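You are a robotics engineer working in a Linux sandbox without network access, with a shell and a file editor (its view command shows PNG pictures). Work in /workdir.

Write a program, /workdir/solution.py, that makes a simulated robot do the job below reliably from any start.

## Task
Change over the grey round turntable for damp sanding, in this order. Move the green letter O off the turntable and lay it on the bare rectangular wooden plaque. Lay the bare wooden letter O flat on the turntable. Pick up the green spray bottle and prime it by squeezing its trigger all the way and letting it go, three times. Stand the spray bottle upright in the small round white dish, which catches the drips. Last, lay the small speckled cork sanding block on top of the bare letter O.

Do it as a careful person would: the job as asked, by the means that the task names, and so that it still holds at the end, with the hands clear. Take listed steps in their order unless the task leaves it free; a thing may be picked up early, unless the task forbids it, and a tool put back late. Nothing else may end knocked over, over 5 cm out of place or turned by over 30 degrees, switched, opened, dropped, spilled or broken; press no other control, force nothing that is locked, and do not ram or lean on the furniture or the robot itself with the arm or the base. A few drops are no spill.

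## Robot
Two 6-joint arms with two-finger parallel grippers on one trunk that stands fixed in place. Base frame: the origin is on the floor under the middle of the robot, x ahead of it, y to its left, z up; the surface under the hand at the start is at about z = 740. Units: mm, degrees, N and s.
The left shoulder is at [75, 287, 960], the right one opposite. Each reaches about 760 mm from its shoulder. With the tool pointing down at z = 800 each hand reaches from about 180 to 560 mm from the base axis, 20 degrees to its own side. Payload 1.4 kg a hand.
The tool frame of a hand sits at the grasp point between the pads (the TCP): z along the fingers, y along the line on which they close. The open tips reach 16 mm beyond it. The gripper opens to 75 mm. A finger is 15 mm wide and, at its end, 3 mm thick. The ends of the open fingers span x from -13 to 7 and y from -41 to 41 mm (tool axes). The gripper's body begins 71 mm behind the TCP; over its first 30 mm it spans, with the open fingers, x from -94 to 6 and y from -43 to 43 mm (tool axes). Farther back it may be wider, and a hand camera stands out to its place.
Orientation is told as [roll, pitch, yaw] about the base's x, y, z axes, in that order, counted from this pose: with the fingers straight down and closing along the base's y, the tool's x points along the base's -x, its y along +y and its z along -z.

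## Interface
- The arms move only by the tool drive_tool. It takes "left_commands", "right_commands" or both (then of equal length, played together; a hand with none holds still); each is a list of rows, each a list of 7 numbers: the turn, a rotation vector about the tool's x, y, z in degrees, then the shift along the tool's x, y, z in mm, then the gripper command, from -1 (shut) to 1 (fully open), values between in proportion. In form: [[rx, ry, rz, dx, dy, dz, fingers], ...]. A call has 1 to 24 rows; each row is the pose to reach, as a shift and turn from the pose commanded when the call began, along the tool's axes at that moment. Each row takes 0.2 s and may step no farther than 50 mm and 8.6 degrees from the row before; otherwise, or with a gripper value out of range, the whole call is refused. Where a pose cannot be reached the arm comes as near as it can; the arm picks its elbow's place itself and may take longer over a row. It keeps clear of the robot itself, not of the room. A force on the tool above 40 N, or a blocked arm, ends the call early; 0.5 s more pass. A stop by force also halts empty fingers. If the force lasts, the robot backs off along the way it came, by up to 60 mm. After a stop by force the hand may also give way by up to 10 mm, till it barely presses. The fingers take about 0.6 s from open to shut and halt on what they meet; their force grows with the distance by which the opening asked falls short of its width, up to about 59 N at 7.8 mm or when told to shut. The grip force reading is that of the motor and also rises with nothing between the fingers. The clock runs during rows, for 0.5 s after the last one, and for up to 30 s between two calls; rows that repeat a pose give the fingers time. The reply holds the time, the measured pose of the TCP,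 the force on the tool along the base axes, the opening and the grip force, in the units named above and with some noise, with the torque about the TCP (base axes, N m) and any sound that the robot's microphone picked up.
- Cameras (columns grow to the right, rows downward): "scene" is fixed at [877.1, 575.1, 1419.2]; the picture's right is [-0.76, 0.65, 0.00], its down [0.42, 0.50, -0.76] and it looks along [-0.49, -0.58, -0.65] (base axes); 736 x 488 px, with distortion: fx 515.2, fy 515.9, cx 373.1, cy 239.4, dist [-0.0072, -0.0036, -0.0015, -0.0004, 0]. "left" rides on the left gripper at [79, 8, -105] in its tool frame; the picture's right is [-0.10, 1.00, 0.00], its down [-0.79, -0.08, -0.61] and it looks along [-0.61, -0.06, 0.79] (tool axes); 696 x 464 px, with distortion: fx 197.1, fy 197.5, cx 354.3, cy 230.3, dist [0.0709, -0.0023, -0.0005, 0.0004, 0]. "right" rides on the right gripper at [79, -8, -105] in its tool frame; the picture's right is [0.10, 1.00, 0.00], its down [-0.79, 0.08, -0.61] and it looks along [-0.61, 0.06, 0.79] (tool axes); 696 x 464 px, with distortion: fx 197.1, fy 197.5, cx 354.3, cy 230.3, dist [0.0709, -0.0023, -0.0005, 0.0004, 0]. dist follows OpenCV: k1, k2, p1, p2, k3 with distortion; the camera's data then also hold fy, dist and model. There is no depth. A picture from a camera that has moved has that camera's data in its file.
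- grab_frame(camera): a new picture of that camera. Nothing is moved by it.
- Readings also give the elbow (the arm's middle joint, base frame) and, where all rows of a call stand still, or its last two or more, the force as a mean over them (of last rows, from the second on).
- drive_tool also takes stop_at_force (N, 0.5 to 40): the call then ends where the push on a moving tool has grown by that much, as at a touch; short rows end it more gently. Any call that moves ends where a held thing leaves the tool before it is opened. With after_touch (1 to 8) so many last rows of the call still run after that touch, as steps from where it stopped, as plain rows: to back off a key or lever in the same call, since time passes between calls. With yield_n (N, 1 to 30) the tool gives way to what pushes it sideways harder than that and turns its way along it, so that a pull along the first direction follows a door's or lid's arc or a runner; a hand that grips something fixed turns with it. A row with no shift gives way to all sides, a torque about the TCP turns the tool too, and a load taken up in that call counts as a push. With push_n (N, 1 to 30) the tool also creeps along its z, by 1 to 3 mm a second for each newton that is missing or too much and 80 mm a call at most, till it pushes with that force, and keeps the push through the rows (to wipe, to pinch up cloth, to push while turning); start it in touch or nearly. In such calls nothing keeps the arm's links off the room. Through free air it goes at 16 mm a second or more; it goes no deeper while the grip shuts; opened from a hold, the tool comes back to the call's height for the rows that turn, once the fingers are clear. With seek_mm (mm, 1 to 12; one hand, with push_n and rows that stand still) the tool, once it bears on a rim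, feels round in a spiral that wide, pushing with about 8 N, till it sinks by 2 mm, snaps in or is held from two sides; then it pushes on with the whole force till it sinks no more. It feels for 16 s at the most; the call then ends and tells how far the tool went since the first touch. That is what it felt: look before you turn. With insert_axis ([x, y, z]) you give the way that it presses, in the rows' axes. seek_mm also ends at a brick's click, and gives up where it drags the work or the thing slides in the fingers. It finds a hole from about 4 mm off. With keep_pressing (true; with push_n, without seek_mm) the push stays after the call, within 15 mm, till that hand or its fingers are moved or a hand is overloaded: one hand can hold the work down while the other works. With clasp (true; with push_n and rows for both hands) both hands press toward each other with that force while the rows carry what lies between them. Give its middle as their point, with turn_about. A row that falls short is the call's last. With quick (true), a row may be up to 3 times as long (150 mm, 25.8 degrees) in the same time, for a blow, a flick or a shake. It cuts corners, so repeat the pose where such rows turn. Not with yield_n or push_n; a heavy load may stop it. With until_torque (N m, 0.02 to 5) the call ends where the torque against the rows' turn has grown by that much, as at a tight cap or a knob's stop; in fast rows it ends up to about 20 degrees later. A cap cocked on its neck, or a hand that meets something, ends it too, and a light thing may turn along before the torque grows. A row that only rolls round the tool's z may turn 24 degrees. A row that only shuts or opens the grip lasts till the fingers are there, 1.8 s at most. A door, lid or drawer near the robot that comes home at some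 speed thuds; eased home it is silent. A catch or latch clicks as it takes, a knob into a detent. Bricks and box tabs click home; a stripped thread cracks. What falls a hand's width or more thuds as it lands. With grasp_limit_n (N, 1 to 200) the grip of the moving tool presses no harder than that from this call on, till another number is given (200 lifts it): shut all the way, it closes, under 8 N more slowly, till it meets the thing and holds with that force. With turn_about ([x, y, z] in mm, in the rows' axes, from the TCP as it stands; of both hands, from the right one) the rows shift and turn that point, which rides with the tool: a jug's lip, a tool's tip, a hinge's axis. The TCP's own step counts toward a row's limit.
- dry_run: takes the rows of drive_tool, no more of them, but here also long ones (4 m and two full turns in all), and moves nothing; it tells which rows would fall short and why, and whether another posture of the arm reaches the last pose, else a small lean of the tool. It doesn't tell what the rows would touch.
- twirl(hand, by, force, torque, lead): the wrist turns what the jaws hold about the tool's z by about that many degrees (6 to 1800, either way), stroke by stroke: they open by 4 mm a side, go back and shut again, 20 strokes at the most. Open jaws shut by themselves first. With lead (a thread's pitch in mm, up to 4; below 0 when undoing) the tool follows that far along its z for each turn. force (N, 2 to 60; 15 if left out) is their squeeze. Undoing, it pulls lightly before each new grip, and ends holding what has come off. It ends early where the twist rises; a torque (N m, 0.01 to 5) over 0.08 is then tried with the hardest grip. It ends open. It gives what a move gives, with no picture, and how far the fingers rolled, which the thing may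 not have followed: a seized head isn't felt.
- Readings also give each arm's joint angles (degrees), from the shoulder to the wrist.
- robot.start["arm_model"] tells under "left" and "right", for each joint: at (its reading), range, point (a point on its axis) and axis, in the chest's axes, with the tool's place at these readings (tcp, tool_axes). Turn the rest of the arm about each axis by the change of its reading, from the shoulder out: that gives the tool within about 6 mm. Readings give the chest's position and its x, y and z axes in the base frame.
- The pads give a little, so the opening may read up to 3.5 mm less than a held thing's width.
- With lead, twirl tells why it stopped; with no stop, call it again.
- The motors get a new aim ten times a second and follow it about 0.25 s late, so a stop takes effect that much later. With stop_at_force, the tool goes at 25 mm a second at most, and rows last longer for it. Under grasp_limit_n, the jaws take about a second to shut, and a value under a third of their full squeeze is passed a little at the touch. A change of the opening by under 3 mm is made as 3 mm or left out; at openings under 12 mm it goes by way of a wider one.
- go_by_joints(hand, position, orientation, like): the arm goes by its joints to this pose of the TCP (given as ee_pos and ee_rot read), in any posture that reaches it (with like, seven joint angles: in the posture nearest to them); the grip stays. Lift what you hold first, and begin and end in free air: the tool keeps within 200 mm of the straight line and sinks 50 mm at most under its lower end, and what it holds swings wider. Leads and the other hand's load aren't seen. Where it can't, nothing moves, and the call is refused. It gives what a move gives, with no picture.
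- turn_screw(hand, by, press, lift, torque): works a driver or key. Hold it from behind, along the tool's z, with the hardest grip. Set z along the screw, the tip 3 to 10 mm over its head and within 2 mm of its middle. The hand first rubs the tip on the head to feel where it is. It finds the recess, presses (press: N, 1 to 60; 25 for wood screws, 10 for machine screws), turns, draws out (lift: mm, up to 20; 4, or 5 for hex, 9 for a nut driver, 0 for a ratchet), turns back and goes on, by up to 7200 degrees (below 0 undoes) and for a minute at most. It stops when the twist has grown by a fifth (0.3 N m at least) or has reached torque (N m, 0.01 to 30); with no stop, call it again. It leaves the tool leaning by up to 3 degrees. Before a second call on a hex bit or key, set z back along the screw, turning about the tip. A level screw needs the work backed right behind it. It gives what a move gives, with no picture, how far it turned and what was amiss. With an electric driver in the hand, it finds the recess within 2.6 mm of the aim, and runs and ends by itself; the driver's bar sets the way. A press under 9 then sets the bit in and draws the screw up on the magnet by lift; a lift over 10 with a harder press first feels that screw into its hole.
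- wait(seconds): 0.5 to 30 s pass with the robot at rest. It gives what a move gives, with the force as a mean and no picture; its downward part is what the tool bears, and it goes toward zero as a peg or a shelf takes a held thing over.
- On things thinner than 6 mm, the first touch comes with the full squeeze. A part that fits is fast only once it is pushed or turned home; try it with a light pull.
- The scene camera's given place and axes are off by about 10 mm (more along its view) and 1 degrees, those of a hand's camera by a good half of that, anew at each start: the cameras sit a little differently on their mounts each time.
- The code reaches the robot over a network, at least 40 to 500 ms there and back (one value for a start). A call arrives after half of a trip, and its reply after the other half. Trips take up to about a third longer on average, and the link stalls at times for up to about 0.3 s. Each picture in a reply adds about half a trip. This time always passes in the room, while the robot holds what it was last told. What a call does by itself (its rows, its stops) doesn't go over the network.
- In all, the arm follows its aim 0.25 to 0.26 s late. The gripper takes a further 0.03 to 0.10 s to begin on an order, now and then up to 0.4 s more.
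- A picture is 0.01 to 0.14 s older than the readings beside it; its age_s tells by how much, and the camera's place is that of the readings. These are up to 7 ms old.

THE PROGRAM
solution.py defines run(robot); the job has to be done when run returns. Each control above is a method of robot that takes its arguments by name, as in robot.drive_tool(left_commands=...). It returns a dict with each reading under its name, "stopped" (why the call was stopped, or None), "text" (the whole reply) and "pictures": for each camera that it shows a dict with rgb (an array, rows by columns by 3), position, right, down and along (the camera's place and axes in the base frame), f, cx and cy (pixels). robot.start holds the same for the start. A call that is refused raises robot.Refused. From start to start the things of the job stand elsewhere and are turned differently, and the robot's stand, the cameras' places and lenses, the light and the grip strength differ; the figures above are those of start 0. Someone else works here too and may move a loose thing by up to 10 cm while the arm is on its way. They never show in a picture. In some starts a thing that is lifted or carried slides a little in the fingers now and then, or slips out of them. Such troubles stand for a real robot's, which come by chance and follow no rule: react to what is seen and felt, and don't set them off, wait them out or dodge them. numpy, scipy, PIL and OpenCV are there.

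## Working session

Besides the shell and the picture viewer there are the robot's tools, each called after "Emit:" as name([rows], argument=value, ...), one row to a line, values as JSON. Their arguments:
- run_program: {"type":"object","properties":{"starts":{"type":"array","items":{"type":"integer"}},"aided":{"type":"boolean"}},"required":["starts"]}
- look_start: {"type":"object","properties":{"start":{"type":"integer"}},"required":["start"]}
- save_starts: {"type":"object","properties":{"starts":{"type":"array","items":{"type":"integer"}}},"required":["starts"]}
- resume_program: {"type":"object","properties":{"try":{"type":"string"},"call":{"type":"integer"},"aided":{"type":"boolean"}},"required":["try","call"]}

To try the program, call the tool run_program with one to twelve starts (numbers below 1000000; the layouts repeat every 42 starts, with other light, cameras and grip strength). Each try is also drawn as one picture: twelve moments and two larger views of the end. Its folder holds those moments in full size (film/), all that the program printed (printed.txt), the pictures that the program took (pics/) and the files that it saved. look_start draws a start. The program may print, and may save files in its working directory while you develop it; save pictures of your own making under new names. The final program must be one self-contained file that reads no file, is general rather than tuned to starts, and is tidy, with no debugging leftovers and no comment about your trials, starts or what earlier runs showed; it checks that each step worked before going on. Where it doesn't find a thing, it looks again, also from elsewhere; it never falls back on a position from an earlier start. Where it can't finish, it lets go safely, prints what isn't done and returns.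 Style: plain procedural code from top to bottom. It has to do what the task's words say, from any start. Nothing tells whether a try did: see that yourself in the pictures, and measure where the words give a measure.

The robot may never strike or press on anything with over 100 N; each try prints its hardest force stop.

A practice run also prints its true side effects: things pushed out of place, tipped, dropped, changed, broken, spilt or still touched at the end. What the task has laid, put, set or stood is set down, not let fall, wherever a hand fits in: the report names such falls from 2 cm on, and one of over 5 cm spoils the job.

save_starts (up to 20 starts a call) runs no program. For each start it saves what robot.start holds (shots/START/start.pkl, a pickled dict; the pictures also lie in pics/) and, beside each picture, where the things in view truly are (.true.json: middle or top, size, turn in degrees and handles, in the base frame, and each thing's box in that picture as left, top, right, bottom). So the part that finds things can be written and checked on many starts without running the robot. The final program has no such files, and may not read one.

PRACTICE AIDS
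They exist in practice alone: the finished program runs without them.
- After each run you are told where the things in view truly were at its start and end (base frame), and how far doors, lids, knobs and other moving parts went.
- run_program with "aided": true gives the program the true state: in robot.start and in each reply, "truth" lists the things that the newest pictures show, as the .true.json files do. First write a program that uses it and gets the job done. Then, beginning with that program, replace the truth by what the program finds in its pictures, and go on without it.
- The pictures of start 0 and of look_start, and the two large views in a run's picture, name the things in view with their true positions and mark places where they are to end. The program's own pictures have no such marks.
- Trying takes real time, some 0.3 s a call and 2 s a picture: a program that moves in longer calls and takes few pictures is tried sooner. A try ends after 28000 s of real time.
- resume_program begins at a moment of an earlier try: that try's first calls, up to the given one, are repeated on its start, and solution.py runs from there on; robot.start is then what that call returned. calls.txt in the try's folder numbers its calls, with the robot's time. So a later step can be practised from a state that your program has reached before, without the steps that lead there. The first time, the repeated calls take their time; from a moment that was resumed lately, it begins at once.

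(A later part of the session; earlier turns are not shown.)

```bash
cd /workdir; cat src/e_motion.py
```

```text
# ---------------------------------------------------------------- moving

HIGH = TABLE + 275  # above every thing of the job
FRICTION = np.array([[0, 0.05, 0.42, 0.4, 0.3, 0.22],  # degrees by which each joint trails its command,
                     [0.4, 1.3, 0, 0, 0, 0]])  # and so many more for each metre of reach
LONGEST_LAG = 42  # an arm that ends its rows much farther than this from its command counts as blocked
BERTH = 22  # the robot halts an arm that comes nearer than this to the other one
SOFTNESS = np.array([0.72, 0.72, 0.72, 5.7, 5.7, 5.7])  # degrees for each N m
WEIGHTS = {"green O": (2, 15), "bare O": (2, 15), "bottle": (5.4, 70), "block": (0.5, 15)}  # N, and the middle's height


def read_pose(reply, hand):
    return pose(reply[hand + "_ee_pos"], turn("xyz", reply[hand + "_ee_rot"]) @ DOWN)


def note(world, reply):
    for hand in SIDE:
        world["angles"][hand] = backward(hand, read_pose(reply, hand))[0]
        world["width"][hand] = reply[hand + "_width"]


def after_move(world, hand, aim, reply):
    """Notes what a move has done, and raises if it was stopped or lost its load."""
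    note(world, reply)
    world["aim"][hand] = read_pose(reply, hand) if reply["stopped"] else aim
    world["parked"].discard(hand)
    check_hold(world)
    if reply["stopped"]:
        raise RuntimeError(f"the {hand} arm {reply['stopped']}")


def check_hold(world):
    """Raises if a thing has left the hand that held it."""
    for hand in SIDE:
        name = held(world, hand)
        if name and world["width"][hand] < WIDTHS[name] - 8:
            count_as_put_down(world, name)
            world["dropped"].add(name)
            world["layings"][name] = 0
            raise RuntimeError(f"the {name} slipped out of the {hand} hand")


def count_as_put_down(world, name, T=None):
    """Takes a thing to rest at a pose, or else right below the hand, until a picture tells better."""
    if T is None:
        T = thing_pose(world, name)
        T = level(T, ground(world["belief"], name, T[None, :3, 3])[0])
    world["belief"] = with_thing(world["belief"], name, T, doubt_at_rest(name, T))
    world["credit"][name] = 0


def drive(world, hand, corners):
    """Commands a hand along straight lines through some poses."""
    aims = [world["aim"][hand]]
    for corner in corners:
        step = untwist(inv(aims[-1]) @ corner)
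        count = 1 + int(max(norm(step[:3]) / 35, norm(step[3:]) / 6))
        aims += list(aims[-1] @ twist(np.outer(np.arange(1, count + 1) / count, step)))
    for first in range(1, len(aims), 24):
        batch = np.array(aims[first:first + 24])
        rows = [[*step[3:], *step[:3], world["opening"][hand] / 37.5 - 1]
                for step in untwist(inv(aims[first - 1]) @ batch).tolist()]
        after_move(world, hand, batch[-1], world["robot"].drive_tool(**{hand + "_commands": rows}))


def step_to(world, hand, aim):
    """Commands a pose close by in the base frame, and not from the last command as rows do."""
    orientation = Rotation.from_matrix(aim[:3, :3] @ DOWN).as_euler("xyz", degrees=True)
    after_move(world, hand, aim, world["robot"].go_by_joints(
        hand=hand, position=aim[:3, 3].tolist(), orientation=orientation.tolist(),
        like=np.insert(backward(hand, aim)[0], 2, 0).tolist()))


def set_fingers(world, hand, opening):
    if opening != world["opening"][hand]:
        world["opening"][hand] = opening
        drive(world, hand, [world["aim"][hand]] * 2)


def sag(world, hand, angles):
    """By how much the joints' commands have to lead to bear what the hand holds."""
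    name = held(world, hand)
    if not name:
        return 0 * angles
    weight, height = WEIGHTS[name]
    tools = forward(hand, angles[..., None, :] + np.vstack([np.zeros(6), np.degrees(0.001) * np.eye(6)]))[0]
    heights = apply(tools @ world["belief"]["place"][name], height * UP[None])[..., 0, 2]
    return weight * SOFTNESS * (heights[..., 1:] - heights[..., :1])


def within_limits(hand, angles):
    """The tool pose for joint angles that are kept inside their ranges."""
    return forward(hand, np.clip(angles, JOINT_LOW + 0.5, JOINT_HIGH - 0.5))[0]


def commands(world, hand, path, bearing=1):
    """The poses to command so that the soft joints follow a path of readings against load and friction.

    A joint that goes on the way it came keeps the lead that it has now, so that new tries close in.
    """
    now = world["angles"][hand]
    lead = backward(hand, world["aim"][hand])[0] - now - sag(world, hand, now)
    friction = FRICTION[0] + FRICTION[1] * norm(world["aim"][hand][:2, 3] - [60, 300 * SIDE[hand]]) / 1000
    least, most = np.clip(lead, -friction - 1, -friction), np.clip(lead, friction, friction + 1)
    aims = path + bearing * sag(world, hand, path)
    for k, step in enumerate(np.diff([now, *path], axis=0)):
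        lead = np.clip(lead + 10 * step, least, most)
        aims[k] += lead
    return within_limits(hand, aims)


def follow(world, hand, path):
    """Takes an arm along a path of readings: in one go, or step by step where its load makes it lag far."""
    aims = commands(world, hand, path)
    if apart(aims, forward(hand, path)[0])[0].max() < LONGEST_LAG:
        drive(world, hand, aims)
    else:
        for angles in path:
            step_to(world, hand, commands(world, hand, angles[None])[0])


def glide(world, hand, T, stride=8, easing=False):
    """Takes a tool straight to a true pose near by. With easing it hands its load over to what lies beneath."""
    now = tool_pose(world, hand)
    step = untwist(inv(now) @ T)
    count = 1 + int(max(norm(step[:3]), 3 * norm(step[3:])) / stride)
    shares = np.arange(1, count + 1)[:, None] / count
    path = readings_for(world["belief"], hand, now @ twist(shares * step))[0]
    if easing:
        drive(world, hand, commands(world, hand, path, 1 - shares))
    else:
        follow(world, hand, path)


def feel(world, hand, T):
    """Takes a tool slowly to a pose among things, and returns how far off it stays."""
    miss = np.inf
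    for _ in range(3):
        glide(world, hand, T, 4)
        miss, before = apart(tool_pose(world, hand), T)[0], miss
        if miss < 3 or miss > min(25, before - 1.5):
            break
    return miss


def path_cost(world, hand, poses, berth=BERTH):
    """For paths of read poses, what each pose costs in reach and clearance, and its smallest gap."""
    belief, name = world["belief"], held(world, hand)
    angles, stretch = backward(hand, poses)
    margin = np.minimum(stretch, np.minimum(angles - JOINT_LOW, JOINT_HIGH - angles).min(-1))
    solids, neighbour = obstacles(world), other_arm(world, hand)
    known, other, wanted = arm_gaps(world, hand, angles, world["width"][hand], solids)
    points, radii, _ = balls(belief, hand, angles, world["width"][hand])
    gaps = np.minimum(np.minimum(known, other), distance(neighbour, points, 85 + berth) - radii - berth)
    wanted = np.minimum(wanted + 22, 45)
    if name:
        load = apply(true_arm(belief, hand, angles)[0] @ belief["place"][name], LOADS[name])
        gap = np.min([distance(solids + neighbour, load, 40), load[..., 2] - TABLE, clutter_gap(world, load)], 0)
        gaps, wanted = np.concatenate([gaps, gap.min(-1, keepdims=True)], -1), np.r_[wanted, 35]
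    cost = (4 * np.maximum(0, 1 - gaps / wanted) ** 2 + np.maximum(0, -gaps)).max(-1)
    cost += 2 * np.maximum(0, 1 - margin) + 2 * ramp(stretch, 18, 0) ** 2
    cost[..., 1:] += np.maximum(0, np.abs(np.diff(angles, axis=-2)).max(-1) - 15)
    return cost, np.minimum(gaps.min(-1), margin + 5)


def route(world, hand, goal, berth):
    """A path of readings up to a goal: the joints' own way, bent round whatever is in it."""
    start = world["angles"][hand]
    ends = forward(hand, np.array([start, goal]))[0]
    shares = np.linspace(0, 1, int(np.clip(max(np.abs(goal - start).max() / 3.5, apart(*ends)[0] / 16), 9, 48)))
    direct = forward(hand, start + np.outer(shares, goal - start))[0]
    if held(world, hand):
        upward = unit(ends[0, 2, :3] + np.outer(shares, ends[1, 2, :3] - ends[0, 2, :3]))
        leaning = np.einsum("nij,nj->ni", direct[:, :3, :3], upward)
        righting = np.cross(leaning, UP) / np.sinc(np.arccos(np.clip(leaning[:, 2:], -0.99, 1)) / np.pi)
        direct[:, :3, :3] = Rotation.from_rotvec(righting).as_matrix() @ direct[:, :3, :3]
    knots = [0, 0.14, 0.38, 0.62, 0.86, 1]
    hats = np.array([np.interp(shares, knots, np.eye(6)[k]) for k in range(1, 5)]).T
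    arches = [aside * turn("z", heading)[:, 0] + height * UP for height in (0, 30, 60, 110, 170, 240)
              for aside, heading in [(0, 0)] + [(90, heading) for heading in range(0, 360, 60)]]
    bends = np.array([0.6, 1, 1, 0.6])[:, None] * np.array(arches)[:, None]
    spread = np.full((4, 3), 20 + 0.1 * apart(*ends)[0])
    for count in range(24):
        paths = pose(hats @ bends) @ direct
        cost, gaps = path_cost(world, hand, paths, berth)
        length = norm(np.diff(paths[..., :3, 3], axis=1), axis=-1).sum(1)
        dip = np.maximum(0, ends[:, 2, 3].min() - 10 - paths[..., 2, 3]).sum(1)
        order = np.argsort(cost.sum(1) + length / 100 + dip / 20)
        best, best_cost, gap = paths[order[0]], cost[order[0]], gaps[order[0]]
        if best_cost.max() < 0.3 + best_cost[[0, -1]].max() and (best_cost.mean() < 0.3 or count > 8):
            break
        elite = bends[order[:8]]
        spread = 0.7 * spread + 0.3 * elite.std(0) if count else spread
        noise = world["dice"].standard_normal((2, 100, 4, 3))
        bends = np.concatenate([elite, elite[0] + 0.7 * spread * (noise[0] + noise[1, :, :1])])
    if gap.min() < min(2, gap[0] - 3, gap[-1] - 3):
        raise RuntimeError(f"no clear path for the {hand} arm")
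    return backward(hand, best[1:])[0]


def renew_aim(world, hand):
    """Commands the pose that a hand has: rows count from the last command, which a stop leaves in doubt."""
    angles = world["angles"][hand]
    try:
        step_to(world, hand, within_limits(hand, angles + sag(world, hand, angles)))
    except world["robot"].Refused as refusal:
        print("Going on from the last command:", refusal)


def travel(world, hand, T):
    """Takes a tool through free air to a true pose."""
    for count in range(3):
        renew_aim(world, hand)
        follow(world, hand, route(world, hand, readings_for(world["belief"], hand, T)[0], BERTH + 10 * count))
        if apart(tool_pose(world, hand), T)[0] < 20:
            return
    raise RuntimeError(f"the {hand} hand did not arrive")


def lift(world, hand, height):
    """Raises a hand, first sideways if something is in the way above it or its load."""
    asides = np.vstack([np.zeros(3)] + [far * turn("z", np.arange(0, 360, 30))[..., 0] for far in (12, 25, 45)])
    rises = np.r_[8, 12, 14, 16, np.linspace(20, max(height, 20), 5)]
    shifts = asides[:, None] * np.clip((np.arange(9) - 1) / 2, 0, 1)[:, None] + np.outer(rises, UP)
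    paths = pose(shifts) @ forward(hand, world["angles"][hand])[0]
    best = paths[(path_cost(world, hand, paths)[0].sum(1) + norm(asides, axis=1) / 4).argmin()]
    follow(world, hand, backward(hand, best)[0])


def park(world, hand):
    """Folds an idle arm up at its own side, where it hides least from the scene camera."""
    if hand in world["parked"] or held(world, hand):
        return
    belief = world["belief"]
    swings = np.arange(-20, 121, 10)
    headings = SIDE[hand] * swings
    poses = pointing([60, 300 * SIDE[hand], HIGH + 35] + 270 * turn("z", headings)[..., 0], headings, 20)
    cost = posture_cost(world, hand, poses, 75, obstacles(world), 0 * UP) + np.abs(swings - 50) / 30
    eye = camera_pose(world["views"][0], belief)[:3, 3]
    points = np.concatenate([apply(T, LOADS[name][::6]) for name, T in obstacles(world)[1:]])
    for k, angles in enumerate(readings_for(belief, hand, poses)[0]):
        cost[k] += 30 * hidden(arm_solids(belief, hand, angles, 75), points, eye).mean()
    travel(world, hand, poses[cost.argmin()])
    world["parked"].add(hand)


# ---------------------------------------------------------------- looking

SPOTS = FIELD[::10, ::10].reshape(-1, 3) + (TABLE + 20) * UP


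def take_picture(world, camera):
    """A view from a camera, once the arms have stopped swinging."""
    for _ in range(4):
        before = dict(world["angles"])
        note(world, world["robot"].wait(seconds=0.5))
        if max(np.abs(world["angles"][hand] - before[hand]).max() for hand in SIDE) < 0.35:
            break
    check_hold(world)
    return prepare(world, camera, world["robot"].grab_frame(camera=camera)["pictures"][camera])


def look(world, camera, wanted=()):
    return study(world, take_picture(world, camera), wanted)


def nearness(places, radius):
    """For each spot of the table, how near it is to one of some poses, from 0 to 1."""
    return np.max([np.exp(-0.5 * (norm(SPOTS[:, :2] - T[:2, 3], axis=1) / radius) ** 2) for T in places], 0)


def best_view(world, hand, spots, interest, flank):
    """The high pose from which a hand's camera sees most of interest: its worth, and how well it sees each spot.

    A flank is a direction across which the camera is to look.
    """
    least, most = [-120, 200, 0, -50, 0], [120, 640, 50, 50, 55]
    bearing, far, height, askew, tilt = world["dice"].uniform(least, most, (1500, 5)).T
    places = [60, 300 * SIDE[hand], HIGH] + far[:, None] * turn("z", bearing)[..., 0] + np.outer(height, UP)
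    poses = pointing(places, bearing + askew, tilt)
    for way in (-15, HOVER):
        poses = poses[posture_cost(world, hand, poses, 75, obstacles(world) + other_arm(world, hand), way * UP) < 0.5]
    cameras = poses @ world["mount"][hand]
    local = apply(inv(cameras), spots)
    across, down = (local[..., k] / np.maximum(local[..., 2], 1) for k in (0, 1))
    shown = (ramp(np.abs(across), 1.4, 1) * ramp(down, -1.05, -0.85) * ramp(norm(local, axis=-1), 750, 300)
             * ramp(down - 0.5 * ramp(np.abs(across), 0.4, 1.1), 0, -0.2)
             * (1 - (unit(spots - cameras[:, None, :3, 3]) @ flank) ** 2))
    solids = obstacles(world, *(name for name in THINGS if name != "bottle")) + other_arm(world, hand)
    options = [(0, hand, None, None)]
    for k in np.argsort(-shown @ interest)[:25]:
        clear = shown[k] * ~hidden(solids, spots, cameras[k, :3, 3])
        options.append((clear @ interest, hand, poses[k], clear))
    return max(options, key=lambda option: option[0])


def go_and_see(world, hands, interest):
    """Brings a free hand to the best view of the table. Returns its picture and how well that shows each spot."""
    options = [best_view(world, hand, SPOTS, interest, 0 * UP) for hand in hands]
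    _, hand, T, shown = max(options, key=lambda option: option[0])
    if T is None:
        raise RuntimeError("no place to look from")
    travel(world, hand, T)
    set_fingers(world, hand, 75)
    return take_picture(world, hand), shown


def watch_bottle(world, hand):
    """Brings the free hand to where its camera sees the bottle's broad side and the dish below it, if it can."""
    bottle = thing_pose(world, "bottle")
    spots = np.vstack([apply(bottle, LOADS["bottle"][::2]), apply(thing_pose(world, "dish"), LOADS["dish"])])
    worth, _, T, _ = best_view(world, hand, spots, np.full(len(spots), 1 / len(spots)), bottle[:3, 0])
    if worth > 0.05:
        travel(world, hand, T)


def calibrate(world, hand):
    """Finds how a hand's camera sits, from a picture of the fingers against the room. Returns that view."""
    if tool_pose(world, hand)[2, 3] < HIGH - 45:
        set_fingers(world, hand, 20)
    lift(world, hand, HIGH - tool_pose(world, hand)[2, 3])
    for heading in SIDE[hand] * np.array([5, 30, -15]):
        travel(world, hand, pointing([60, 300 * SIDE[hand], HIGH + 130] + 450 * turn("z", heading)[:, 0], heading, 72))
        set_fingers(world, hand, 75)
        view = take_picture(world, hand)
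        belief, marks = fit(world["belief"], view, FINGERS)
        if min(marks.get(name, (0, 0))[0] for name in FINGERS) > 0.25:
            world["belief"] = belief
            return view
    raise RuntimeError(f"the {hand} camera does not show the fingers")


def survey(world):
    """Finds every thing with two cameras, and charts what else stands on the table."""
    views, unseen = world["views"], np.ones(len(SPOTS))

    def doubtful():
        return [name for name in THINGS if len(world["witnesses"][name]) < 2]

    def examine(view):
        views.append(view)
        study(world, view, doubtful(), views)

    study(world, views[0], doubtful(), views)
    finger_views = [calibrate(world, hand) for hand in SIDE]
    for view in views[1:3]:
        study(world, view, doubtful(), views)
    for count in range(10):
        if count >= 3 and not doubtful():
            break
        places = world["belief"]["place"]
        sure = [T for name, T in places.items() if name not in doubtful()] or [pose([450, 0, TABLE])]
        interest = nearness([*places.values(), *sure], 90)
        if count and doubtful():
            interest = 0.4 * nearness(sure, 300) + 4 * nearness([places.get(name, sure[0]) for name in doubtful()], 50)
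        view, shown = go_and_see(world, [list(SIDE)[count]] if count < 2 else SIDE, interest * unseen)
        unseen *= 1 - 0.85 * shown
        examine(view)
        if count >= 2:
            park(world, OTHER[view["camera"]])
            examine(take_picture(world, "scene"))
    places, world["belief"] = world["belief"]["place"], first_belief()
    for view in finger_views:
        study(world, view)
    for name, T in places.items():
        world["belief"] = with_thing(world["belief"], name, T, RESTING)
    for view in views:
        study(world, view)
    missing = [name for name in THINGS if name not in places]
    if missing:
        raise RuntimeError("did not find the " + " nor the ".join(missing))
    chart_table(world)
    del views[1:]


def locate(world, *names):
    """Makes sure of where things are: by the scene camera, else from ever new places."""
    def missing():
        return [name for name in names if lost(world, name)]

    look(world, "scene", names)
    hands = [hand for hand in SIDE if not held(world, hand)]
    unseen = np.ones(len(SPOTS))
    for count in range(6):
        if not missing():
            return
        interest = nearness([thing_pose(world, name) for name in missing()], 70 + 50 * count)
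        view, shown = go_and_see(world, hands, interest * unseen)
        unseen *= 1 - 0.7 * shown
        study(world, view, missing(), [view] * (count > 1))
        if missing() and count % 2:
            for hand in hands:
                park(world, hand)
            view = take_picture(world, "scene")
            study(world, view, missing(), [view] * (count > 1))
    if missing():
        raise RuntimeError("lost sight of the " + " and the ".join(missing()))
```

```bash
cd /workdir; cat src/f_job.py
```

```text
# ---------------------------------------------------------------- taking and laying

STROKES = 3
PULLED = 38, 54  # the opening across the collar and a trigger that is pulled all the way


def home_in(world, hand, target, way, tolerance, names, cameras):
    """Brings a tool in line with target(), which each picture makes surer, and a short way before it."""
    for count in range(6):
        glide(world, hand, pose(way) @ target())
        for camera in cameras * (count % 2 == 0):
            look(world, camera, names)
        T, now = target(), tool_pose(world, hand)
        miss = norm(np.cross(T[:3, 3] - now[:3, 3], unit(way)))
        if miss < tolerance * (1 + 0.2 * count) and apart(T, now)[1] < 2 + 0.4 * count:
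            return
        if miss > 35:
            break
    raise RuntimeError(f"the {hand} hand did not come in line with the {names[-1]}")


def pick(world, hand, name, grasp):
    """Grips a thing and lifts it. The hand comes from above, or along its fingers to see more of a tall thing."""
    park(world, OTHER[hand])
    planned, opening = thing_pose(world, name), OPENINGS[name]
    way = -1.3 * (planned @ grasp)[:3, 2]
    if name != "bottle" or posture_cost(world, hand, planned @ grasp, 75, obstacles(world, name), HOVER * way) > 12:
        way = UP
    travel(world, hand, pose(HOVER * way) @ planned @ grasp)
    set_fingers(world, hand, opening)
    if name not in look(world, hand, [name]):
        look(world, "scene", [name])
    if lost(world, name) or np.max(apart(planned, thing_pose(world, name))) > 16:
        raise RuntimeError(f"the {name} is not where it was")
    world["failed grasps"][name].append(grasp)
    home_in(world, hand, lambda: thing_pose(world, name) @ grasp, 35 * way, 3, [name], [hand])
    world["touched"].add(name)
    if feel(world, hand, thing_pose(world, name) @ grasp) > 7:
        raise RuntimeError(f"the fingers did not get down round the {name}")
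    set_fingers(world, hand, 0)
    if not -7 < world["width"][hand] - WIDTHS[name] < 12:
        set_fingers(world, hand, opening)
        raise RuntimeError(f"the fingers missed the {name}")
    world["taken at"][hand] = tool_pose(world, hand)
    hold = inv(squared(inv(thing_pose(world, name)) @ tool_pose(world, hand)))
    world["belief"] = with_thing(world["belief"], name, hold, GRIPPED, hand)
    lift(world, hand, HOVER - 10)
    world["failed grasps"][name].pop()
    look(world, "scene" if name == "bottle" else hand, [name])


def best_end(world, hand, name, ends, inertia):
    """Of some poses for a held thing, the one that suits the way it is held, or None.

    Where reach is short it may come down a little aslant, and pivots level between the pads.
    """
    grasp, now = inv(world["belief"]["place"][name]), thing_pose(world, name)
    change = norm(ends[0][:, :2, 3] - now[:2, 3], axis=1) + 2 * apart(ends[0], now)[1]
    slants = np.array([0, -3, 3] if name == "bottle" else [0, -4, 4, -8, 8])
    poses = ends[0] @ twist(np.outer(slants, [0, 0, 0, *grasp[:3, 1]]))[:, None]
    cost = np.concatenate([laying_cost(world, hand, name, grasp[None], (slanted, ends[1])) for slanted in poses])
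    cost = cost + inertia * change + np.abs(slants)[:, None]
    return poses.reshape(-1, 4, 4)[cost.argmin()] if np.isfinite(cost.min(initial=np.inf)) else None


def set_down(world, hand, name, ends, target=None):
    """Lays a held thing in one of the poses that ends() gives. Returns False if none is in reach."""
    names = [name, target] if target else [name]
    cameras = ["scene", OTHER[hand]] if target == "dish" else ["scene" if name == "bottle" else hand]

    def base():
        return thing_pose(world, target) if target else np.eye(4)

    for count in range(4):
        end = best_end(world, hand, name, ends(), 0.03 if count else 0.002)
        if end is None:
            return False
        if count and np.max(apart(raised(end, HOVER), thing_pose(world, name))) < 22:
            break
        park(world, OTHER[hand])
        travel(world, hand, raised(end, HOVER) @ inv(world["belief"]["place"][name]))
        look(world, cameras[0], names)
        locate(world, *names[1:])
    if target == "dish":
        watch_bottle(world, OTHER[hand])
    end = inv(base()) @ end

    def tool_goal():
        return base() @ end @ inv(world["belief"]["place"][name])

    for height, tolerance in {"dish": [(33, 2.5), (11, 1.5)], "plaque": [(45, 2.5)]}.get(target, [(33, 4)]):
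        home_in(world, hand, tool_goal, height * UP, tolerance, names, cameras)
    if feel(world, hand, raised(tool_goal(), 3)) < (6 if target == "dish" else 14):
        glide(world, hand, raised(tool_goal(), -13), 3, easing=True)
    if target == "dish":
        look(world, OTHER[hand], names)
    floor = (base() @ end)[2, 3]
    if apply(thing_pose(world, name), LOADS[name])[:, 2].min() > floor + (4 if target == "dish" else 7):
        raise RuntimeError(f"the {name} met something before it was down")
    if thing_pose(world, name)[2, 3] < floor - 9:
        world["off table"] = np.maximum(world["off table"], 60 - norm(FIELD[..., :2] - (base() @ end)[:2, 3], axis=-1))
        raise RuntimeError(f"the {name} found no rest")
    let_go(world, hand, level(thing_pose(world, name), floor))
    return True


def let_go(world, hand, T=None):
    """Takes the strain out of the arm, so that it does not spring, then opens the fingers and rises."""
    name = held(world, hand)
    count_as_put_down(world, name, T)
    drive(world, hand, [forward(hand, world["angles"][hand])[0]] * 2)
    set_fingers(world, hand, min(75, world["width"][hand] + (40 if name == "bottle" else 20)))
    glide(world, hand, raised(tool_pose(world, hand), HOVER))
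    look(world, hand, [name])


def put_back(world, hand):
    """Sets a held thing down where it was taken, the way it is held, and distrusts that grasp."""
    name = held(world, hand)
    world["failed grasps"][name].append(inv(world["belief"]["place"][name]))
    travel(world, hand, raised(world["taken at"][hand], HOVER))
    feel(world, hand, world["taken at"][hand])
    glide(world, hand, raised(tool_pose(world, hand), -8), 3, easing=True)
    let_go(world, hand)


def put_aside(world, hand, name, spot=None):
    """Sets a held thing on a free spot: the one given, else the nearest, else the one it came from."""
    def ends():
        poses, cost = free_spots(world, name)
        return poses, cost + np.max(apart(poses, thing_pose(world, name) if spot is None else spot), 0) / 10

    if not set_down(world, hand, name, ends):
        put_back(world, hand)


def put_down_all(world, but=None):
    for hand in SIDE:
        if held(world, hand) not in (None, but):
            put_aside(world, hand, held(world, hand))


def take(world, name, onward_cost):
    """Picks a thing up in a way that suits its next use, after shifting it if need be. Returns the hand."""
    for _ in range(3):
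        _, hand, grasp, spot = plan(world, name, onward_cost)
        if hand is None:
            break
        pick(world, hand, name, grasp)
        if spot is None:
            return hand
        put_aside(world, hand, name, spot)
        locate(world, name)
    raise RuntimeError(f"no grasp of the {name} will do")


def stand_bottle_aside(world):
    """Stands the bottle, which has to be moved later anyway, out of the arms' ways."""
    locate(world, "bottle")
    spots = spots_out_of_the_way(world)
    hand = take(world, "bottle", cheapest_laying(world, "bottle", spots))
    put_aside(world, hand, "bottle", best_end(world, hand, "bottle", spots, 0.002))
    locate(world, "bottle")


def rests_on(world, name, target):
    """Whether a thing has been laid on its target, not let fall there, and lies well.

    The lean allowed grows a little with many tries, and so that a thing once passed is left alone.
    """
    if world["belief"]["holder"][name] or not world["layings"][name]:
        return False
    T = inv(thing_pose(world, target)) @ thing_pose(world, name)
    room = {"plaque": (55, 44), "turntable": (55, 55), "dish": (12, 12), "bare O": (28, 35)}[target]
    upright = lean_of(T) < max(5, 2 + 1.5 * world["layings"][name]) + 2.5 * (name in world["passed"])
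    return upright and abs(T[2, 3] - TOPS[target]) < 7 and (np.abs(T[:2, 3]) < room).all()


def bring(world, name, target):
    """Lays a thing on its target, unless it lies well there already, and sees that it stays."""
    hand = world["belief"]["holder"][name]
    put_down_all(world, name)
    if not hand:
        locate(world, target, name)
        if rests_on(world, name, target):
            return
        if "bottle" not in world["touched"] and bottle_in_the_way(world, name, target):
            stand_bottle_aside(world)
        hand = take(world, name, cheapest_laying(world, name, goals(world, name, target)))
    if not set_down(world, hand, name, lambda: goals(world, name, target, fine=True), target):
        put_aside(world, hand, name)
        raise RuntimeError(f"the {name} has to be held in another way")
    world["layings"][name] += 1
    locate(world, target, name)
    if not rests_on(world, name, target):
        world["aim off"][name] += 25 * thing_pose(world, name)[:3, 2] * [1, 1, 0]  # it leans away from what it rides on
        raise RuntimeError(f"the {name} does not rest well on the {target}")
    world["passed"].add(name)


# ---------------------------------------------------------------- priming

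def squeeze_trigger(world, hand):
    """Pulls the trigger and lets it go. Tells whether it went all the way and came back."""
    widths = []
    for opening in (0, 75):
        world["opening"][hand] = opening
        drive(world, hand, [world["aim"][hand]] * 6)
        widths.append(world["width"][hand])
    return PULLED[0] < widths[0] < PULLED[1] and widths[1] > 70


def prime(world):
    """One hand holds the bottle up by its head while the other works the trigger."""
    holder = world["belief"]["holder"]["bottle"]
    if not holder:
        locate(world, "dish", "bottle")
        standing = cheapest_laying(world, "bottle", goals(world, "bottle", "dish"))
        holder = take(world, "bottle", lambda arm, grasps: (priming_options(world, arm, grasps)[0]
                                                            + np.minimum(standing(arm, grasps), REGRASP + 2)))
    hand, grasp = OTHER[holder], inv(world["belief"]["place"]["bottle"])
    cost, place, squeeze = (column[0] for column in priming_options(world, holder, grasp[None]))
    if not np.isfinite(cost):
        put_aside(world, holder, "bottle")
        raise RuntimeError("the bottle has to be held in another way")
    park(world, hand)
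    travel(world, holder, place @ grasp)
    look(world, "scene", ["bottle"])

    def tool_goal():
        return thing_pose(world, "bottle") @ squeeze

    set_fingers(world, hand, 75)
    travel(world, hand, tool_goal() @ pose([0, 0, -RUN_IN]))
    look(world, hand, ["bottle"])
    try:
        home_in(world, hand, tool_goal, -42 * tool_goal()[:3, 2], 2.5, ["bottle"], [hand])
        while world["strokes"] < STROKES:
            if feel(world, hand, tool_goal()) > 7:
                raise RuntimeError("the fingers did not get round the trigger")
            if not squeeze_trigger(world, hand):
                raise RuntimeError("the trigger was not pulled all the way")
            world["strokes"] += 1
    finally:
        set_fingers(world, hand, 75)
        glide(world, hand, tool_pose(world, hand) @ pose([0, 0, -RUN_IN]))
    look(world, hand, ["bottle"])


# ---------------------------------------------------------------- the job

def get_clear(world):
    """After trouble: fingers let go of what they grip by mistake, and a hand that is low among the things comes up."""
    for hand in SIDE:
        if not held(world, hand) and world["width"][hand] > world["opening"][hand] + 5:
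            set_fingers(world, hand, min(75, world["width"][hand] + 24))
        gap = path_cost(world, hand, forward(hand, world["angles"][hand][None])[0])[1]
        if tool_pose(world, hand)[2, 3] < HIGH and gap < 15:
            lift(world, hand, 45)


def persist(world, tries, step, *arguments):
    """Tries a step until it works, and tells whether it did."""
    for count in range(tries):
        try:
            if count:
                get_clear(world)
            step(world, *arguments)
            return True
        except (RuntimeError, world["robot"].Refused) as trouble:
            print("Trouble:", trouble)
    return False


def rest(world):
    """Sets down whatever is held, where it came from if nothing else works, and takes both hands clear."""
    persist(world, 2, put_down_all)
    for hand in SIDE:
        if held(world, hand):
            put_back(world, hand)
        park(world, hand)


def check_all(world):
    """With the hands out of the way, sees that everything is still in its place, and puts it back if not."""
    rest(world)
    for name, target in PLACES.items():
        bring(world, name, target)


def first_world(robot):
    """All that the program keeps: the belief, the arms' readings and commands, maps, and what has been done."""
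    aims = {hand: read_pose(robot.start, hand) for hand in SIDE}
    pictures = robot.start["pictures"]
    world = {"robot": robot, "belief": first_belief(), "angles": {}, "width": {}, "aim": aims,
             "opening": dict.fromkeys(SIDE, 75), "parked": set(), "touched": set(), "dropped": set(),
             "passed": set(), "taken at": {}, "strokes": 0, "aim off": {name: np.zeros(3) for name in THINGS},
             "mount": {hand: inv(aims[hand]) @ picture_pose(pictures[hand]) for hand in SIDE},
             "layings": dict.fromkeys(THINGS, 0), "credit": dict.fromkeys(THINGS, 0),
             "witnesses": {name: set() for name in THINGS},
             "failed grasps": {name: [] for name in THINGS}, "dice": np.random.default_rng(0),
             **dict.fromkeys(("clutter gap", "outside", "off table"), np.zeros(FIELD.shape[:2]))}
    note(world, robot.start)
    world["views"] = [prepare(world, camera, pictures[camera]) for camera in ("scene", *SIDE)]
    world["last angles"] = dict(world["angles"])
    return world


PLACES = {"green O": "plaque", "bare O": "turntable", "bottle": "dish", "block": "bare O"}
STEPS = [("find the things", survey),
         ("lay the green O on the plaque", bring, "green O", "plaque"),
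         ("lay the bare O on the turntable", bring, "bare O", "turntable"),
         ("prime the bottle", prime),
         ("stand the bottle in the dish", bring, "bottle", "dish"),
         ("lay the block on the bare O", bring, "block", "bare O"),
         ("check that all of it holds", check_all)]


def run(robot):
    world = first_world(robot)
    todo = list(STEPS)
    while todo and persist(world, 7, *todo[0][1:]):
        todo.pop(0)
    persist(world, 3, rest)
    print("Not done: " + "; ".join(step[0] for step in todo) if todo else "The turntable is changed over.")
```

```bash
cd /workdir; cat src/a_geometry.py; cat dev/ed.py dev/mk.sh dev/t8.py dev/lg.sh
```

```text
"""Changes the turntable over for damp sanding.

The shapes of the things are fitted to the edges in the pictures. One Kalman filter holds their
places together with the errors of the cameras and of the arms' readings. Every grasp, set-down and
path is chosen by reach and clearance, and every step is checked by touch and by sight.
Lengths are in mm, angles in degrees, poses are 4 x 4 matrices in the base frame.
"""
from itertools import product

import cv2
import numpy as np
from numpy.linalg import inv, norm
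from scipy.spatial.transform import Rotation

TABLE = 740.0
SIDE = {"left": 1.0, "right": -1.0}
OTHER = {"left": "right", "right": "left"}
UP = np.array([0.0, 0.0, 1.0])
DOWN = np.diag([-1.0, 1.0, -1.0])


# ---------------------------------------------------------------- poses

def pose(position, rotation=np.eye(3)):
    position = np.asarray(position, float)
    T = np.zeros(np.broadcast_shapes(position.shape[:-1], rotation.shape[:-2]) + (4, 4))
    T[..., :3, :3], T[..., :3, 3], T[..., 3, 3] = rotation, position, 1
    return T


def turn(axes, angles):
    return Rotation.from_euler(axes, angles, degrees=True).as_matrix()


def twist(x):
    """The pose of a shift and a rotation vector."""
    return pose(x[..., :3], Rotation.from_rotvec(x[..., 3:], degrees=True).as_matrix())


def untwist(T):
    return np.concatenate([T[..., :3, 3], Rotation.from_matrix(T[..., :3, :3]).as_rotvec(degrees=True)], -1)


def apply(T, points):
    return points @ np.swapaxes(T[..., :3, :3], -1, -2) + T[..., None, :3, 3]


def apart(A, B):
    """Distance and angle between two poses."""
    x = untwist(inv(A) @ B)
    return norm(x[..., :3], axis=-1), norm(x[..., 3:], axis=-1)


def raised(T, height):
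    return pose(height * UP) @ T


def pointing(position, heading, tilt, roll=0):
    """A tool pose whose fingers lean from straight down towards a heading."""
    return pose(position, turn("ZY", np.stack(np.broadcast_arrays(heading, -tilt), -1)) @ DOWN @ turn("z", roll))


def level(T, height):
    """A pose stood upright at a height, with its heading kept."""
    return pose([*T[:2, 3], height], turn("z", np.degrees(np.arctan2(T[1, 0], T[0, 0]))))


def lean_of(T):
    return np.degrees(np.arccos(min(1, T[2, 2])))


def unit(vectors):
    return vectors / norm(vectors, axis=-1, keepdims=True)


def ramp(value, zero, one):
    return np.clip((value - zero) / (one - zero), 0, 1)


# ---------------------------------------------------------------- shapes
# A shape is a list of parts. A part is a stack of rounded rectangles, each given as
# (z, x from, x to, y from, y to, corner radius), with a colour and perhaps a hole through it.

def slab(bottom, top, half_x, half_y, radius):
    return [(z, -half_x, half_x, -half_y, half_y, radius) for z in (bottom, top)]


def turned(profile, x=0):
    return [(z, x - r, x + r, -r, r, r) for z, r in profile]


def skin(rows, step):
    """Rings of points on the side of a stack, with their normals."""
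    z = np.linspace(rows[0, 0], rows[-1, 0], max(2, int((rows[-1, 0] - rows[0, 0]) / step) + 1))
    x0, x1, y0, y1, r = (np.interp(z, rows[:, 0], rows[:, k])[:, None] for k in range(1, 6))
    half = (x1 - x0) / 2 - r, (y1 - y0) / 2 - r
    corners = np.array([(1, 1), (-1, 1), (-1, -1), (1, -1), (1, 1)])
    ring = []
    for k in range(4):
        ring += [(*corners[k], k + t) for t in np.linspace(0, 1, 2 + int(1.57 * r.max() / step))]
        ring += [(*(corners[k] * (1 - t) + corners[k + 1] * t), k + 1)
                 for t in np.linspace(0, 1, 1 + int(2 * half[k % 2].max() / step))[1:-1]]
    u, v, quarter = np.array(ring).T
    cos, sin = np.cos(quarter * np.pi / 2), np.sin(quarter * np.pi / 2)
    x, y = (x0 + x1) / 2 + u * half[0] + r * cos, (y0 + y1) / 2 + v * half[1] + r * sin
    normals = np.stack(np.broadcast_arrays(cos, sin, -np.gradient(x * cos + y * sin, z, axis=0)), -1)
    return np.stack(np.broadcast_arrays(x, y, z[:, None]), -1), unit(normals)


def part(rows, colour=None, hole=None, step=4):
    rows = np.array(rows, float)
    hole = None if hole is None else np.array(hole, float)
    skins = [skin(rows, step)] if colour else []
    if hole is not None:
        points, normals = skin(hole, step)
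        skins.append((points, -normals))
    return {"rows": rows, "hole": hole, "colour": colour, "skins": skins,
            "low": rows[:, [1, 3, 0]].min(0), "high": rows[:, [2, 4, 0]].max(0)}


def side_distance(rows, points):
    x0, x1, y0, y1, r = (np.interp(points[..., 2], rows[:, 0], rows[:, k]) for k in range(1, 6))
    a = np.abs(points[..., 0] - (x0 + x1) / 2) - (x1 - x0) / 2 + r
    b = np.abs(points[..., 1] - (y0 + y1) / 2) - (y1 - y0) / 2 + r
    return corner_distance(a, b) - r


def corner_distance(a, b):
    return np.hypot(np.maximum(a, 0), np.maximum(b, 0)) + np.minimum(np.maximum(a, b), 0)


def part_distance(piece, points):
    """How far points lie outside a part; negative inside it."""
    side = side_distance(piece["rows"], points)
    if piece["hole"] is not None:
        side = np.maximum(side, -side_distance(piece["hole"], points))
    return corner_distance(side, np.maximum(piece["low"][2] - points[..., 2], points[..., 2] - piece["high"][2]))


def distance(solids, points, most=60.0):
    """The distance of points from the nearest of some (shape, pose) pairs, up to a limit."""
    flat = points.reshape(-1, 3)
    x, y, z = np.ascontiguousarray(flat.T)
    nearest = np.full(len(flat), most)
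    for shape, T in solids:
        for piece in SHAPES[shape]:
            middle = apply(T, (piece["low"] + piece["high"])[None] / 2)[0]
            half = np.abs(T[:3, :3]) @ (piece["high"] - piece["low"]) / 2 + most
            near = np.flatnonzero(np.abs(z - middle[2]) < half[2])
            near = near[np.abs(y[near] - middle[1]) < half[1]]
            near = near[np.abs(x[near] - middle[0]) < half[0]]
            local = (flat[near] - T[:3, 3]) @ T[:3, :3]
            nearest[near] = np.minimum(nearest[near], part_distance(piece, local))
    return nearest.reshape(points.shape[:-1])


def hidden(solids, points, eye):
    """Which points cannot be seen from an eye."""
    blocked = np.zeros(len(points), bool)
    for shape, T in solids:
        start = (points - T[:3, 3]) @ T[:3, :3]
        ray = (eye - points) @ T[:3, :3] + 1e-6
        length = norm(ray, axis=1)
        for piece in SHAPES[shape]:
            a, b = (piece["low"] - start) / ray, (piece["high"] - start) / ray
            enter = np.maximum(np.minimum(a, b).max(1), 1.5 / length)
            leave = np.minimum(np.maximum(a, b).min(1), 1)
            k = np.flatnonzero((enter < leave) & ~blocked)
            t = np.linspace(enter[k], leave[k], 16)[1:-1, :, None]
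            blocked[k] = part_distance(piece, start[k] + t * ray[k]).min(0) < -0.4
    return blocked


def cloud(shape, step):
    """Points spread over a shape's sides."""
    points = np.concatenate([skin(piece["rows"], step)[0].reshape(-1, 3) for piece in SHAPES[shape]])
    return points[np.unique(np.round(points / step * 1.5), axis=0, return_index=True)[1]]


def letter(colour):
    return [part(slab(0, 31, 55, 75, 45.5), colour, hole=slab(0, 31, 19, 39.5, 18))]


FINGER = [(z, x, 6, inner, outer, 0.1) for z, x, inner, outer in
          [(-63, -83, 4, 24), (-52, -70, 4, 24), (-43, -60, 3.8, 20), (-28, -44, 2.2, 13.7), (-14, -30, 1.1, 7.8),
           (-2, -20.3, 0.5, 5.6), (8, -10.5, 0.1, 3.9), (14, 2.7, 0.1, 2.1)]]
MIRRORED = [(z, x0, x1, -y1, -y0, r) for z, x0, x1, y0, y1, r in FINGER]
SHAPES = {
    "turntable": [part(turned([(49, 110), (58, 110)]), "bright"), part(turned([(0, 76), (49, 76)]))],
    "green O": letter("mint"),
    "bottle": [
        part([(z, -a, a, -b, b, r) for z, a, b, r in
              [(0, 37, 22, 18), (5, 40.5, 25.5, 22), (74, 40.5, 25.5, 22), (82, 38.5, 24.5, 21), (100, 30, 21, 19),
               (130, 14.5, 13.5, 13.5), (138, 12.7, 12.7, 12.7), (161, 12.7, 12.7, 12.7)]], "green"),
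        part(turned([(161, 15.7), (181, 15.7)]), "orange"),
        part(turned([(181, 10), (192, 10)]), "orange"),
        part([(181, 30, 39, -13, 13, 3), (191, 15, 38, -13, 13, 3), (193, -10, 37.5, -13, 13, 3),
              (203, -45, 35.5, -13, 13, 3), (212, -45, 33, -13, 13, 3), (221, -45, 25, -13, 13, 3),
              (224, -45, -20, -12, 12, 3)], "white"),
        part([(205, -58, -45, -8, 8, 1), (221, -58, -45, -8, 8, 1)], "orange"),
        part([(154, -45, -39, -5, 5, 1), (175, -47.3, -39.5, -5.5, 5.5, 1), (200, -40, -31, -5.5, 5.5, 1)], "orange")],
    "bare O": letter("tan"),
    "dish": [part(turned([(0, 34), (8, 40), (18, 43), (24, 50), (27, 52)]), "white")],
    "plaque": [part(slab(0, 18, 85, 55, 18), "tan")],
    "block": [part([(z, -a, a, -b, b, 0.5) for z, a, b in [(0, 53, 30), (4, 55, 31), (25, 55, 31), (29, 53.5, 30)]],
                   "cork")],
    "finger": [part(FINGER[:3]), part(FINGER[2:], "dark", step=2)],
    "thumb": [part(MIRRORED[:3]), part(MIRRORED[2:], "dark", step=2)],
    "palm": [part([(z, -95, 6, -46, 46, 2) for z in (-102, -63)]), part(turned([(-200, 29), (-102, 29)], -44))],
    "camera": [part([(z, -20, 80, -8, 8, 2) for z in (-135, -119)]),
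               part([(-141, 84, 88, -19, 19, 1), (-127, 73, 104, -19, 19, 1), (-110, 89, 93, -19, 19, 1)])],
    "upper arm": [part(turned([(-35, 40), (295, 40)]))],
    "forearm": [part(turned([(-30, 45), (280, 45)]))],
    "wrist": [part(turned([(-20, 45), (105, 45)]))],
    "motor": [part(turned([(20, 31), (85, 31)]))],
    "shoulder": [part(turned([(-100, 50), (0, 50)]))],
    "stand": [part([(z, -80, 160, -430, 430, 1) for z in (800, 860)]), part(turned([(860, 30), (1500, 30)], -20)),
              part(turned([(0, 70), (800, 70)]))],
}
THINGS = ["turntable", "green O", "bottle", "bare O", "dish", "plaque", "block"]
FINGERS = ["finger", "thumb"]
TOPS = {"turntable": 58, "green O": 31, "bare O": 31, "dish": 10, "plaque": 18, "block": 30}
CARRIERS = {"green O": ["turntable", "plaque"], "bare O": ["turntable"], "bottle": ["dish"],
            "block": ["turntable", "bare O"]}  # what each thing can rest on, besides the table


# ---------------------------------------------------------------- the arms

UPPER_ARM, FOREARM, FOREARM_BEND = 264.0, np.hypot(60, 245), np.arctan2(60, 245)
JOINT_LOW = np.array([-148.0, -88, 16, -88, 2, -118])
JOINT_HIGH = np.array([173.0, 118, 175, 88, 178, 118])


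def arm_axes(heading):
    """The level directions along and across an arm that is swung to a heading (radians)."""
    cos, sin = np.cos(heading), np.sin(heading)
    return np.stack([cos, sin, 0 * cos], -1), np.stack([-sin, cos, 0 * cos], -1)


def forward(hand, angles):
    """The tool pose, and the points of shoulder, elbow, both wrist joints and the end of the wrist's motor."""
    q = np.radians(np.moveaxis(angles, -1, 0))[..., None]
    side = SIDE[hand]
    along, across = arm_axes(-side * q[0, ..., 0])
    pitch = q[1] + q[2] + q[3]
    upper, fore, link, normal = (np.sin(a) * along + np.cos(a) * UP for a in
                                 (q[1], q[1] + q[2] - FOREARM_BEND, pitch, pitch + np.pi / 2))
    shoulder = [60, 300 * side, 960] + 20 * along
    joints = np.cumsum([shoulder, UPPER_ARM * upper, FOREARM * fore, 74 * link, -85 * normal], 0)
    z = np.sin(q[4]) * link - side * np.cos(q[4]) * across
    x = np.cos(q[5]) * normal - side * np.sin(q[5]) * np.cross(z, normal)
    return pose(joints[3] + 166.3 * z + 44 * x, np.stack([x, np.cross(z, x), z], -1)), np.moveaxis(joints, 0, -2)


def backward(hand, T):
    """The joint angles for a tool pose, and how many mm the arm could stretch farther."""
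    side = SIDE[hand]
    x, z = T[..., :3, 0], T[..., :3, 2]
    wrist = T[..., :3, 3] - 166.3 * z - 44 * x - [60, 300 * side, 960]
    heading = np.arctan2(wrist[..., 1], wrist[..., 0])
    along, across = arm_axes(heading)
    pitch = (np.arctan2((z * along).sum(-1), z[..., 2]) + np.pi / 2) % (2 * np.pi) - np.pi / 2
    normal = np.cos(pitch)[..., None] * along - np.sin(pitch)[..., None] * UP
    yaw = np.arccos(np.clip(-side * (z * across).sum(-1), -1, 1))
    roll = np.arctan2(-side * (x * np.cross(z, normal)).sum(-1), (x * normal).sum(-1))
    out = np.hypot(wrist[..., 0], wrist[..., 1]) - 20 - 74 * np.sin(pitch)
    high = wrist[..., 2] - 74 * np.cos(pitch)
    span = np.hypot(out, high)
    bend = np.arccos(np.clip((span ** 2 - UPPER_ARM ** 2 - FOREARM ** 2) / (2 * UPPER_ARM * FOREARM), -1, 1))
    shoulder = np.arctan2(out, high) - np.arctan2(FOREARM * np.sin(bend), UPPER_ARM + FOREARM * np.cos(bend))
    elbow = bend + FOREARM_BEND
    angles = np.stack([-side * heading, shoulder, elbow, pitch - shoulder - elbow, yaw, roll], -1)
    return np.degrees(angles), UPPER_ARM + FOREARM - span
def sub(path, old, new):
    path='/workdir/src/'+{'a':'a_geometry','b':'b_belief','c':'c_vision','d':'d_plan','e':'e_motion','f':'f_job'}[path]+'.py' if len(path)==1 else path
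    s=open(path).read(); assert s.count(old)==1,(path,old,s.count(old))
    open(path,'w').write(s.replace(old,new))
def between(path, first, last, new):
    """replace from the start of `first` up to (not including) `last`"""
    path='/workdir/src/'+{'a':'a_geometry','b':'b_belief','c':'c_vision','d':'d_plan','e':'e_motion','f':'f_job'}[path]+'.py' if len(path)==1 else path
    s=open(path).read(); assert s.count(first)==1,(first,s.count(first)); i=s.index(first); j=s.index(last,i+1) if last else len(s)
    open(path,'w').write(s[:i]+new+s[j:])
#!/bin/sh
cd /workdir; if [ "$1" = final ]; then cat src/[a-f]_*.py > solution.py; else cat src/[a-f]_*.py dev/wrap.py > solution.py; fi; python -c "import solution" && wc -l solution.py
import sys; sys.path.insert(0,'dev')
from load import *
def desc(T):
    z=T[:3,2]; return 't%.0f'%(np.degrees(np.arccos(-z[2])))
def bend(g): return ('*' if abs(squared(g)[0,1])<0.99 else '')+('~%.0f'%np.degrees(np.arcsin(abs(g[2,1]))) if abs(g[2,1])>0.05 else '')
def gm(w,hand,name,T,op):
    g=[];m=[];o=[]
    for h in (0,20,40,60):
        a,mm=readings_for(w['belief'],hand,raised(T,h)); k,ot,wa=arm_gaps(w,hand,a,op,obstacles(w,name)); g.append(k[wa>=25].min()); m.append(mm); o.append(ot.min())
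    return ('g%.0f'%min(g) if min(g)<14 else '')+('c%.0f'%min(o) if min(o)<5 else '')+('m%.0f'%min(m) if min(m)<10 else '')
def move(w,name,onward,ends):
    out=''
    for stage in range(3):
        c,hand,grasp,spot=plan(w,name,onward)
        if hand is None: return out+'NONE ',None,None
        out+=f'{c:.0f}{hand[0]}{bend(grasp) if "O" in name else ""}{desc(thing_pose(w,name)@grasp)}{gm(w,hand,name,thing_pose(w,name)@grasp,OPENINGS[name])} '
        grasp=squared(grasp)
        if spot is None: break
        out+='@%.0f%s '%(spot[2,3],gm(w,hand,name,spot@grasp,OPENINGS[name]-10)); w['belief']=with_thing(w['belief'],name,spot,RESTING)
    if ends is not None:
        c=laying_cost(w,hand,name,grasp[None],ends)[0]
        if not np.isfinite(c.min()): return out+'NOLAY ',hand,grasp
        out+='L'+gm(w,hand,name,ends[0][c.argmin()]@grasp,OPENINGS[name]-10)+' '; w['belief']=with_thing(w['belief'],name,ends[0][c.argmin()],RESTING)
    return out,hand,grasp
def job(i):
    w=pickle.load(open(f'/tmp/w{i}.pkl','rb')); out=f'{i:2d} '; t=time.time(); moved=False
    for name,target in PLACES.items():
        if 'O' in name and not moved and bottle_in_the_way(w,name,target):
            sp=spots_out_of_the_way(w); moved=True; out+='ASIDE '+move(w,'bottle',cheapest_laying(w,'bottle',sp),sp)[0]+'%s '%thing_pose(w,'bottle')[:2,3].round().astype(int)
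        ends=goals(w,name,target); on=cheapest_laying(w,name,ends)
        if name=='bottle':
            o,hand,g=move(w,name,lambda arm,gs: priming_options(w,arm,gs)[0]+np.minimum(on(arm,gs),REGRASP+2),None)
            out+=o
            if hand: out+='p%.0f '%priming_options(w,hand,g[None])[0][0]; c=laying_cost(w,hand,name,g[None],ends)[0]; out+='d%.0f '%c.min(); w['belief']=with_thing(w['belief'],name,ends[0][c.argmin()],RESTING)
        else: out+=move(w,name,on,ends)[0]
        if name=='green O':
            r=inv(thing_pose(w,target))@thing_pose(w,name); out+='>%.0f,%.0f a%.0f '%(*r[:2,3],abs(np.degrees(np.arctan2(r[1,0],r[0,0]))%180-90))
        out+='| '
    return out+'%.0fs'%(time.time()-t)
if __name__=='__main__':
    from multiprocessing import Pool
    for l in Pool(2).imap(job,[int(a) for a in sys.argv[1:] if a.isdigit()] or [i for i in ids if i<42]): print(l,flush=True)
#!/bin/sh
# usage: lg.sh run from to [all]
f=$(ls /workdir/runs/$1/log.txt)
awk -v a=${2:-0} -v b=${3:-9999} '$1>=a && $1<=b' $f | { if [ -n "$4" ]; then grep -v '< route'; else grep -v -e '< route' -e '< lift' -e '< glide' -e '< locate' -e '< get_clear' | awk '$3!="drive" || /stopped|sound/'; fi; } | sed -e 's/  */ /g' -e "s/'//g" -e 's/ [0-9]\.[0-9]s$//' -e 's/\[ /[/g' | cut -c1-${W:-170}
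```

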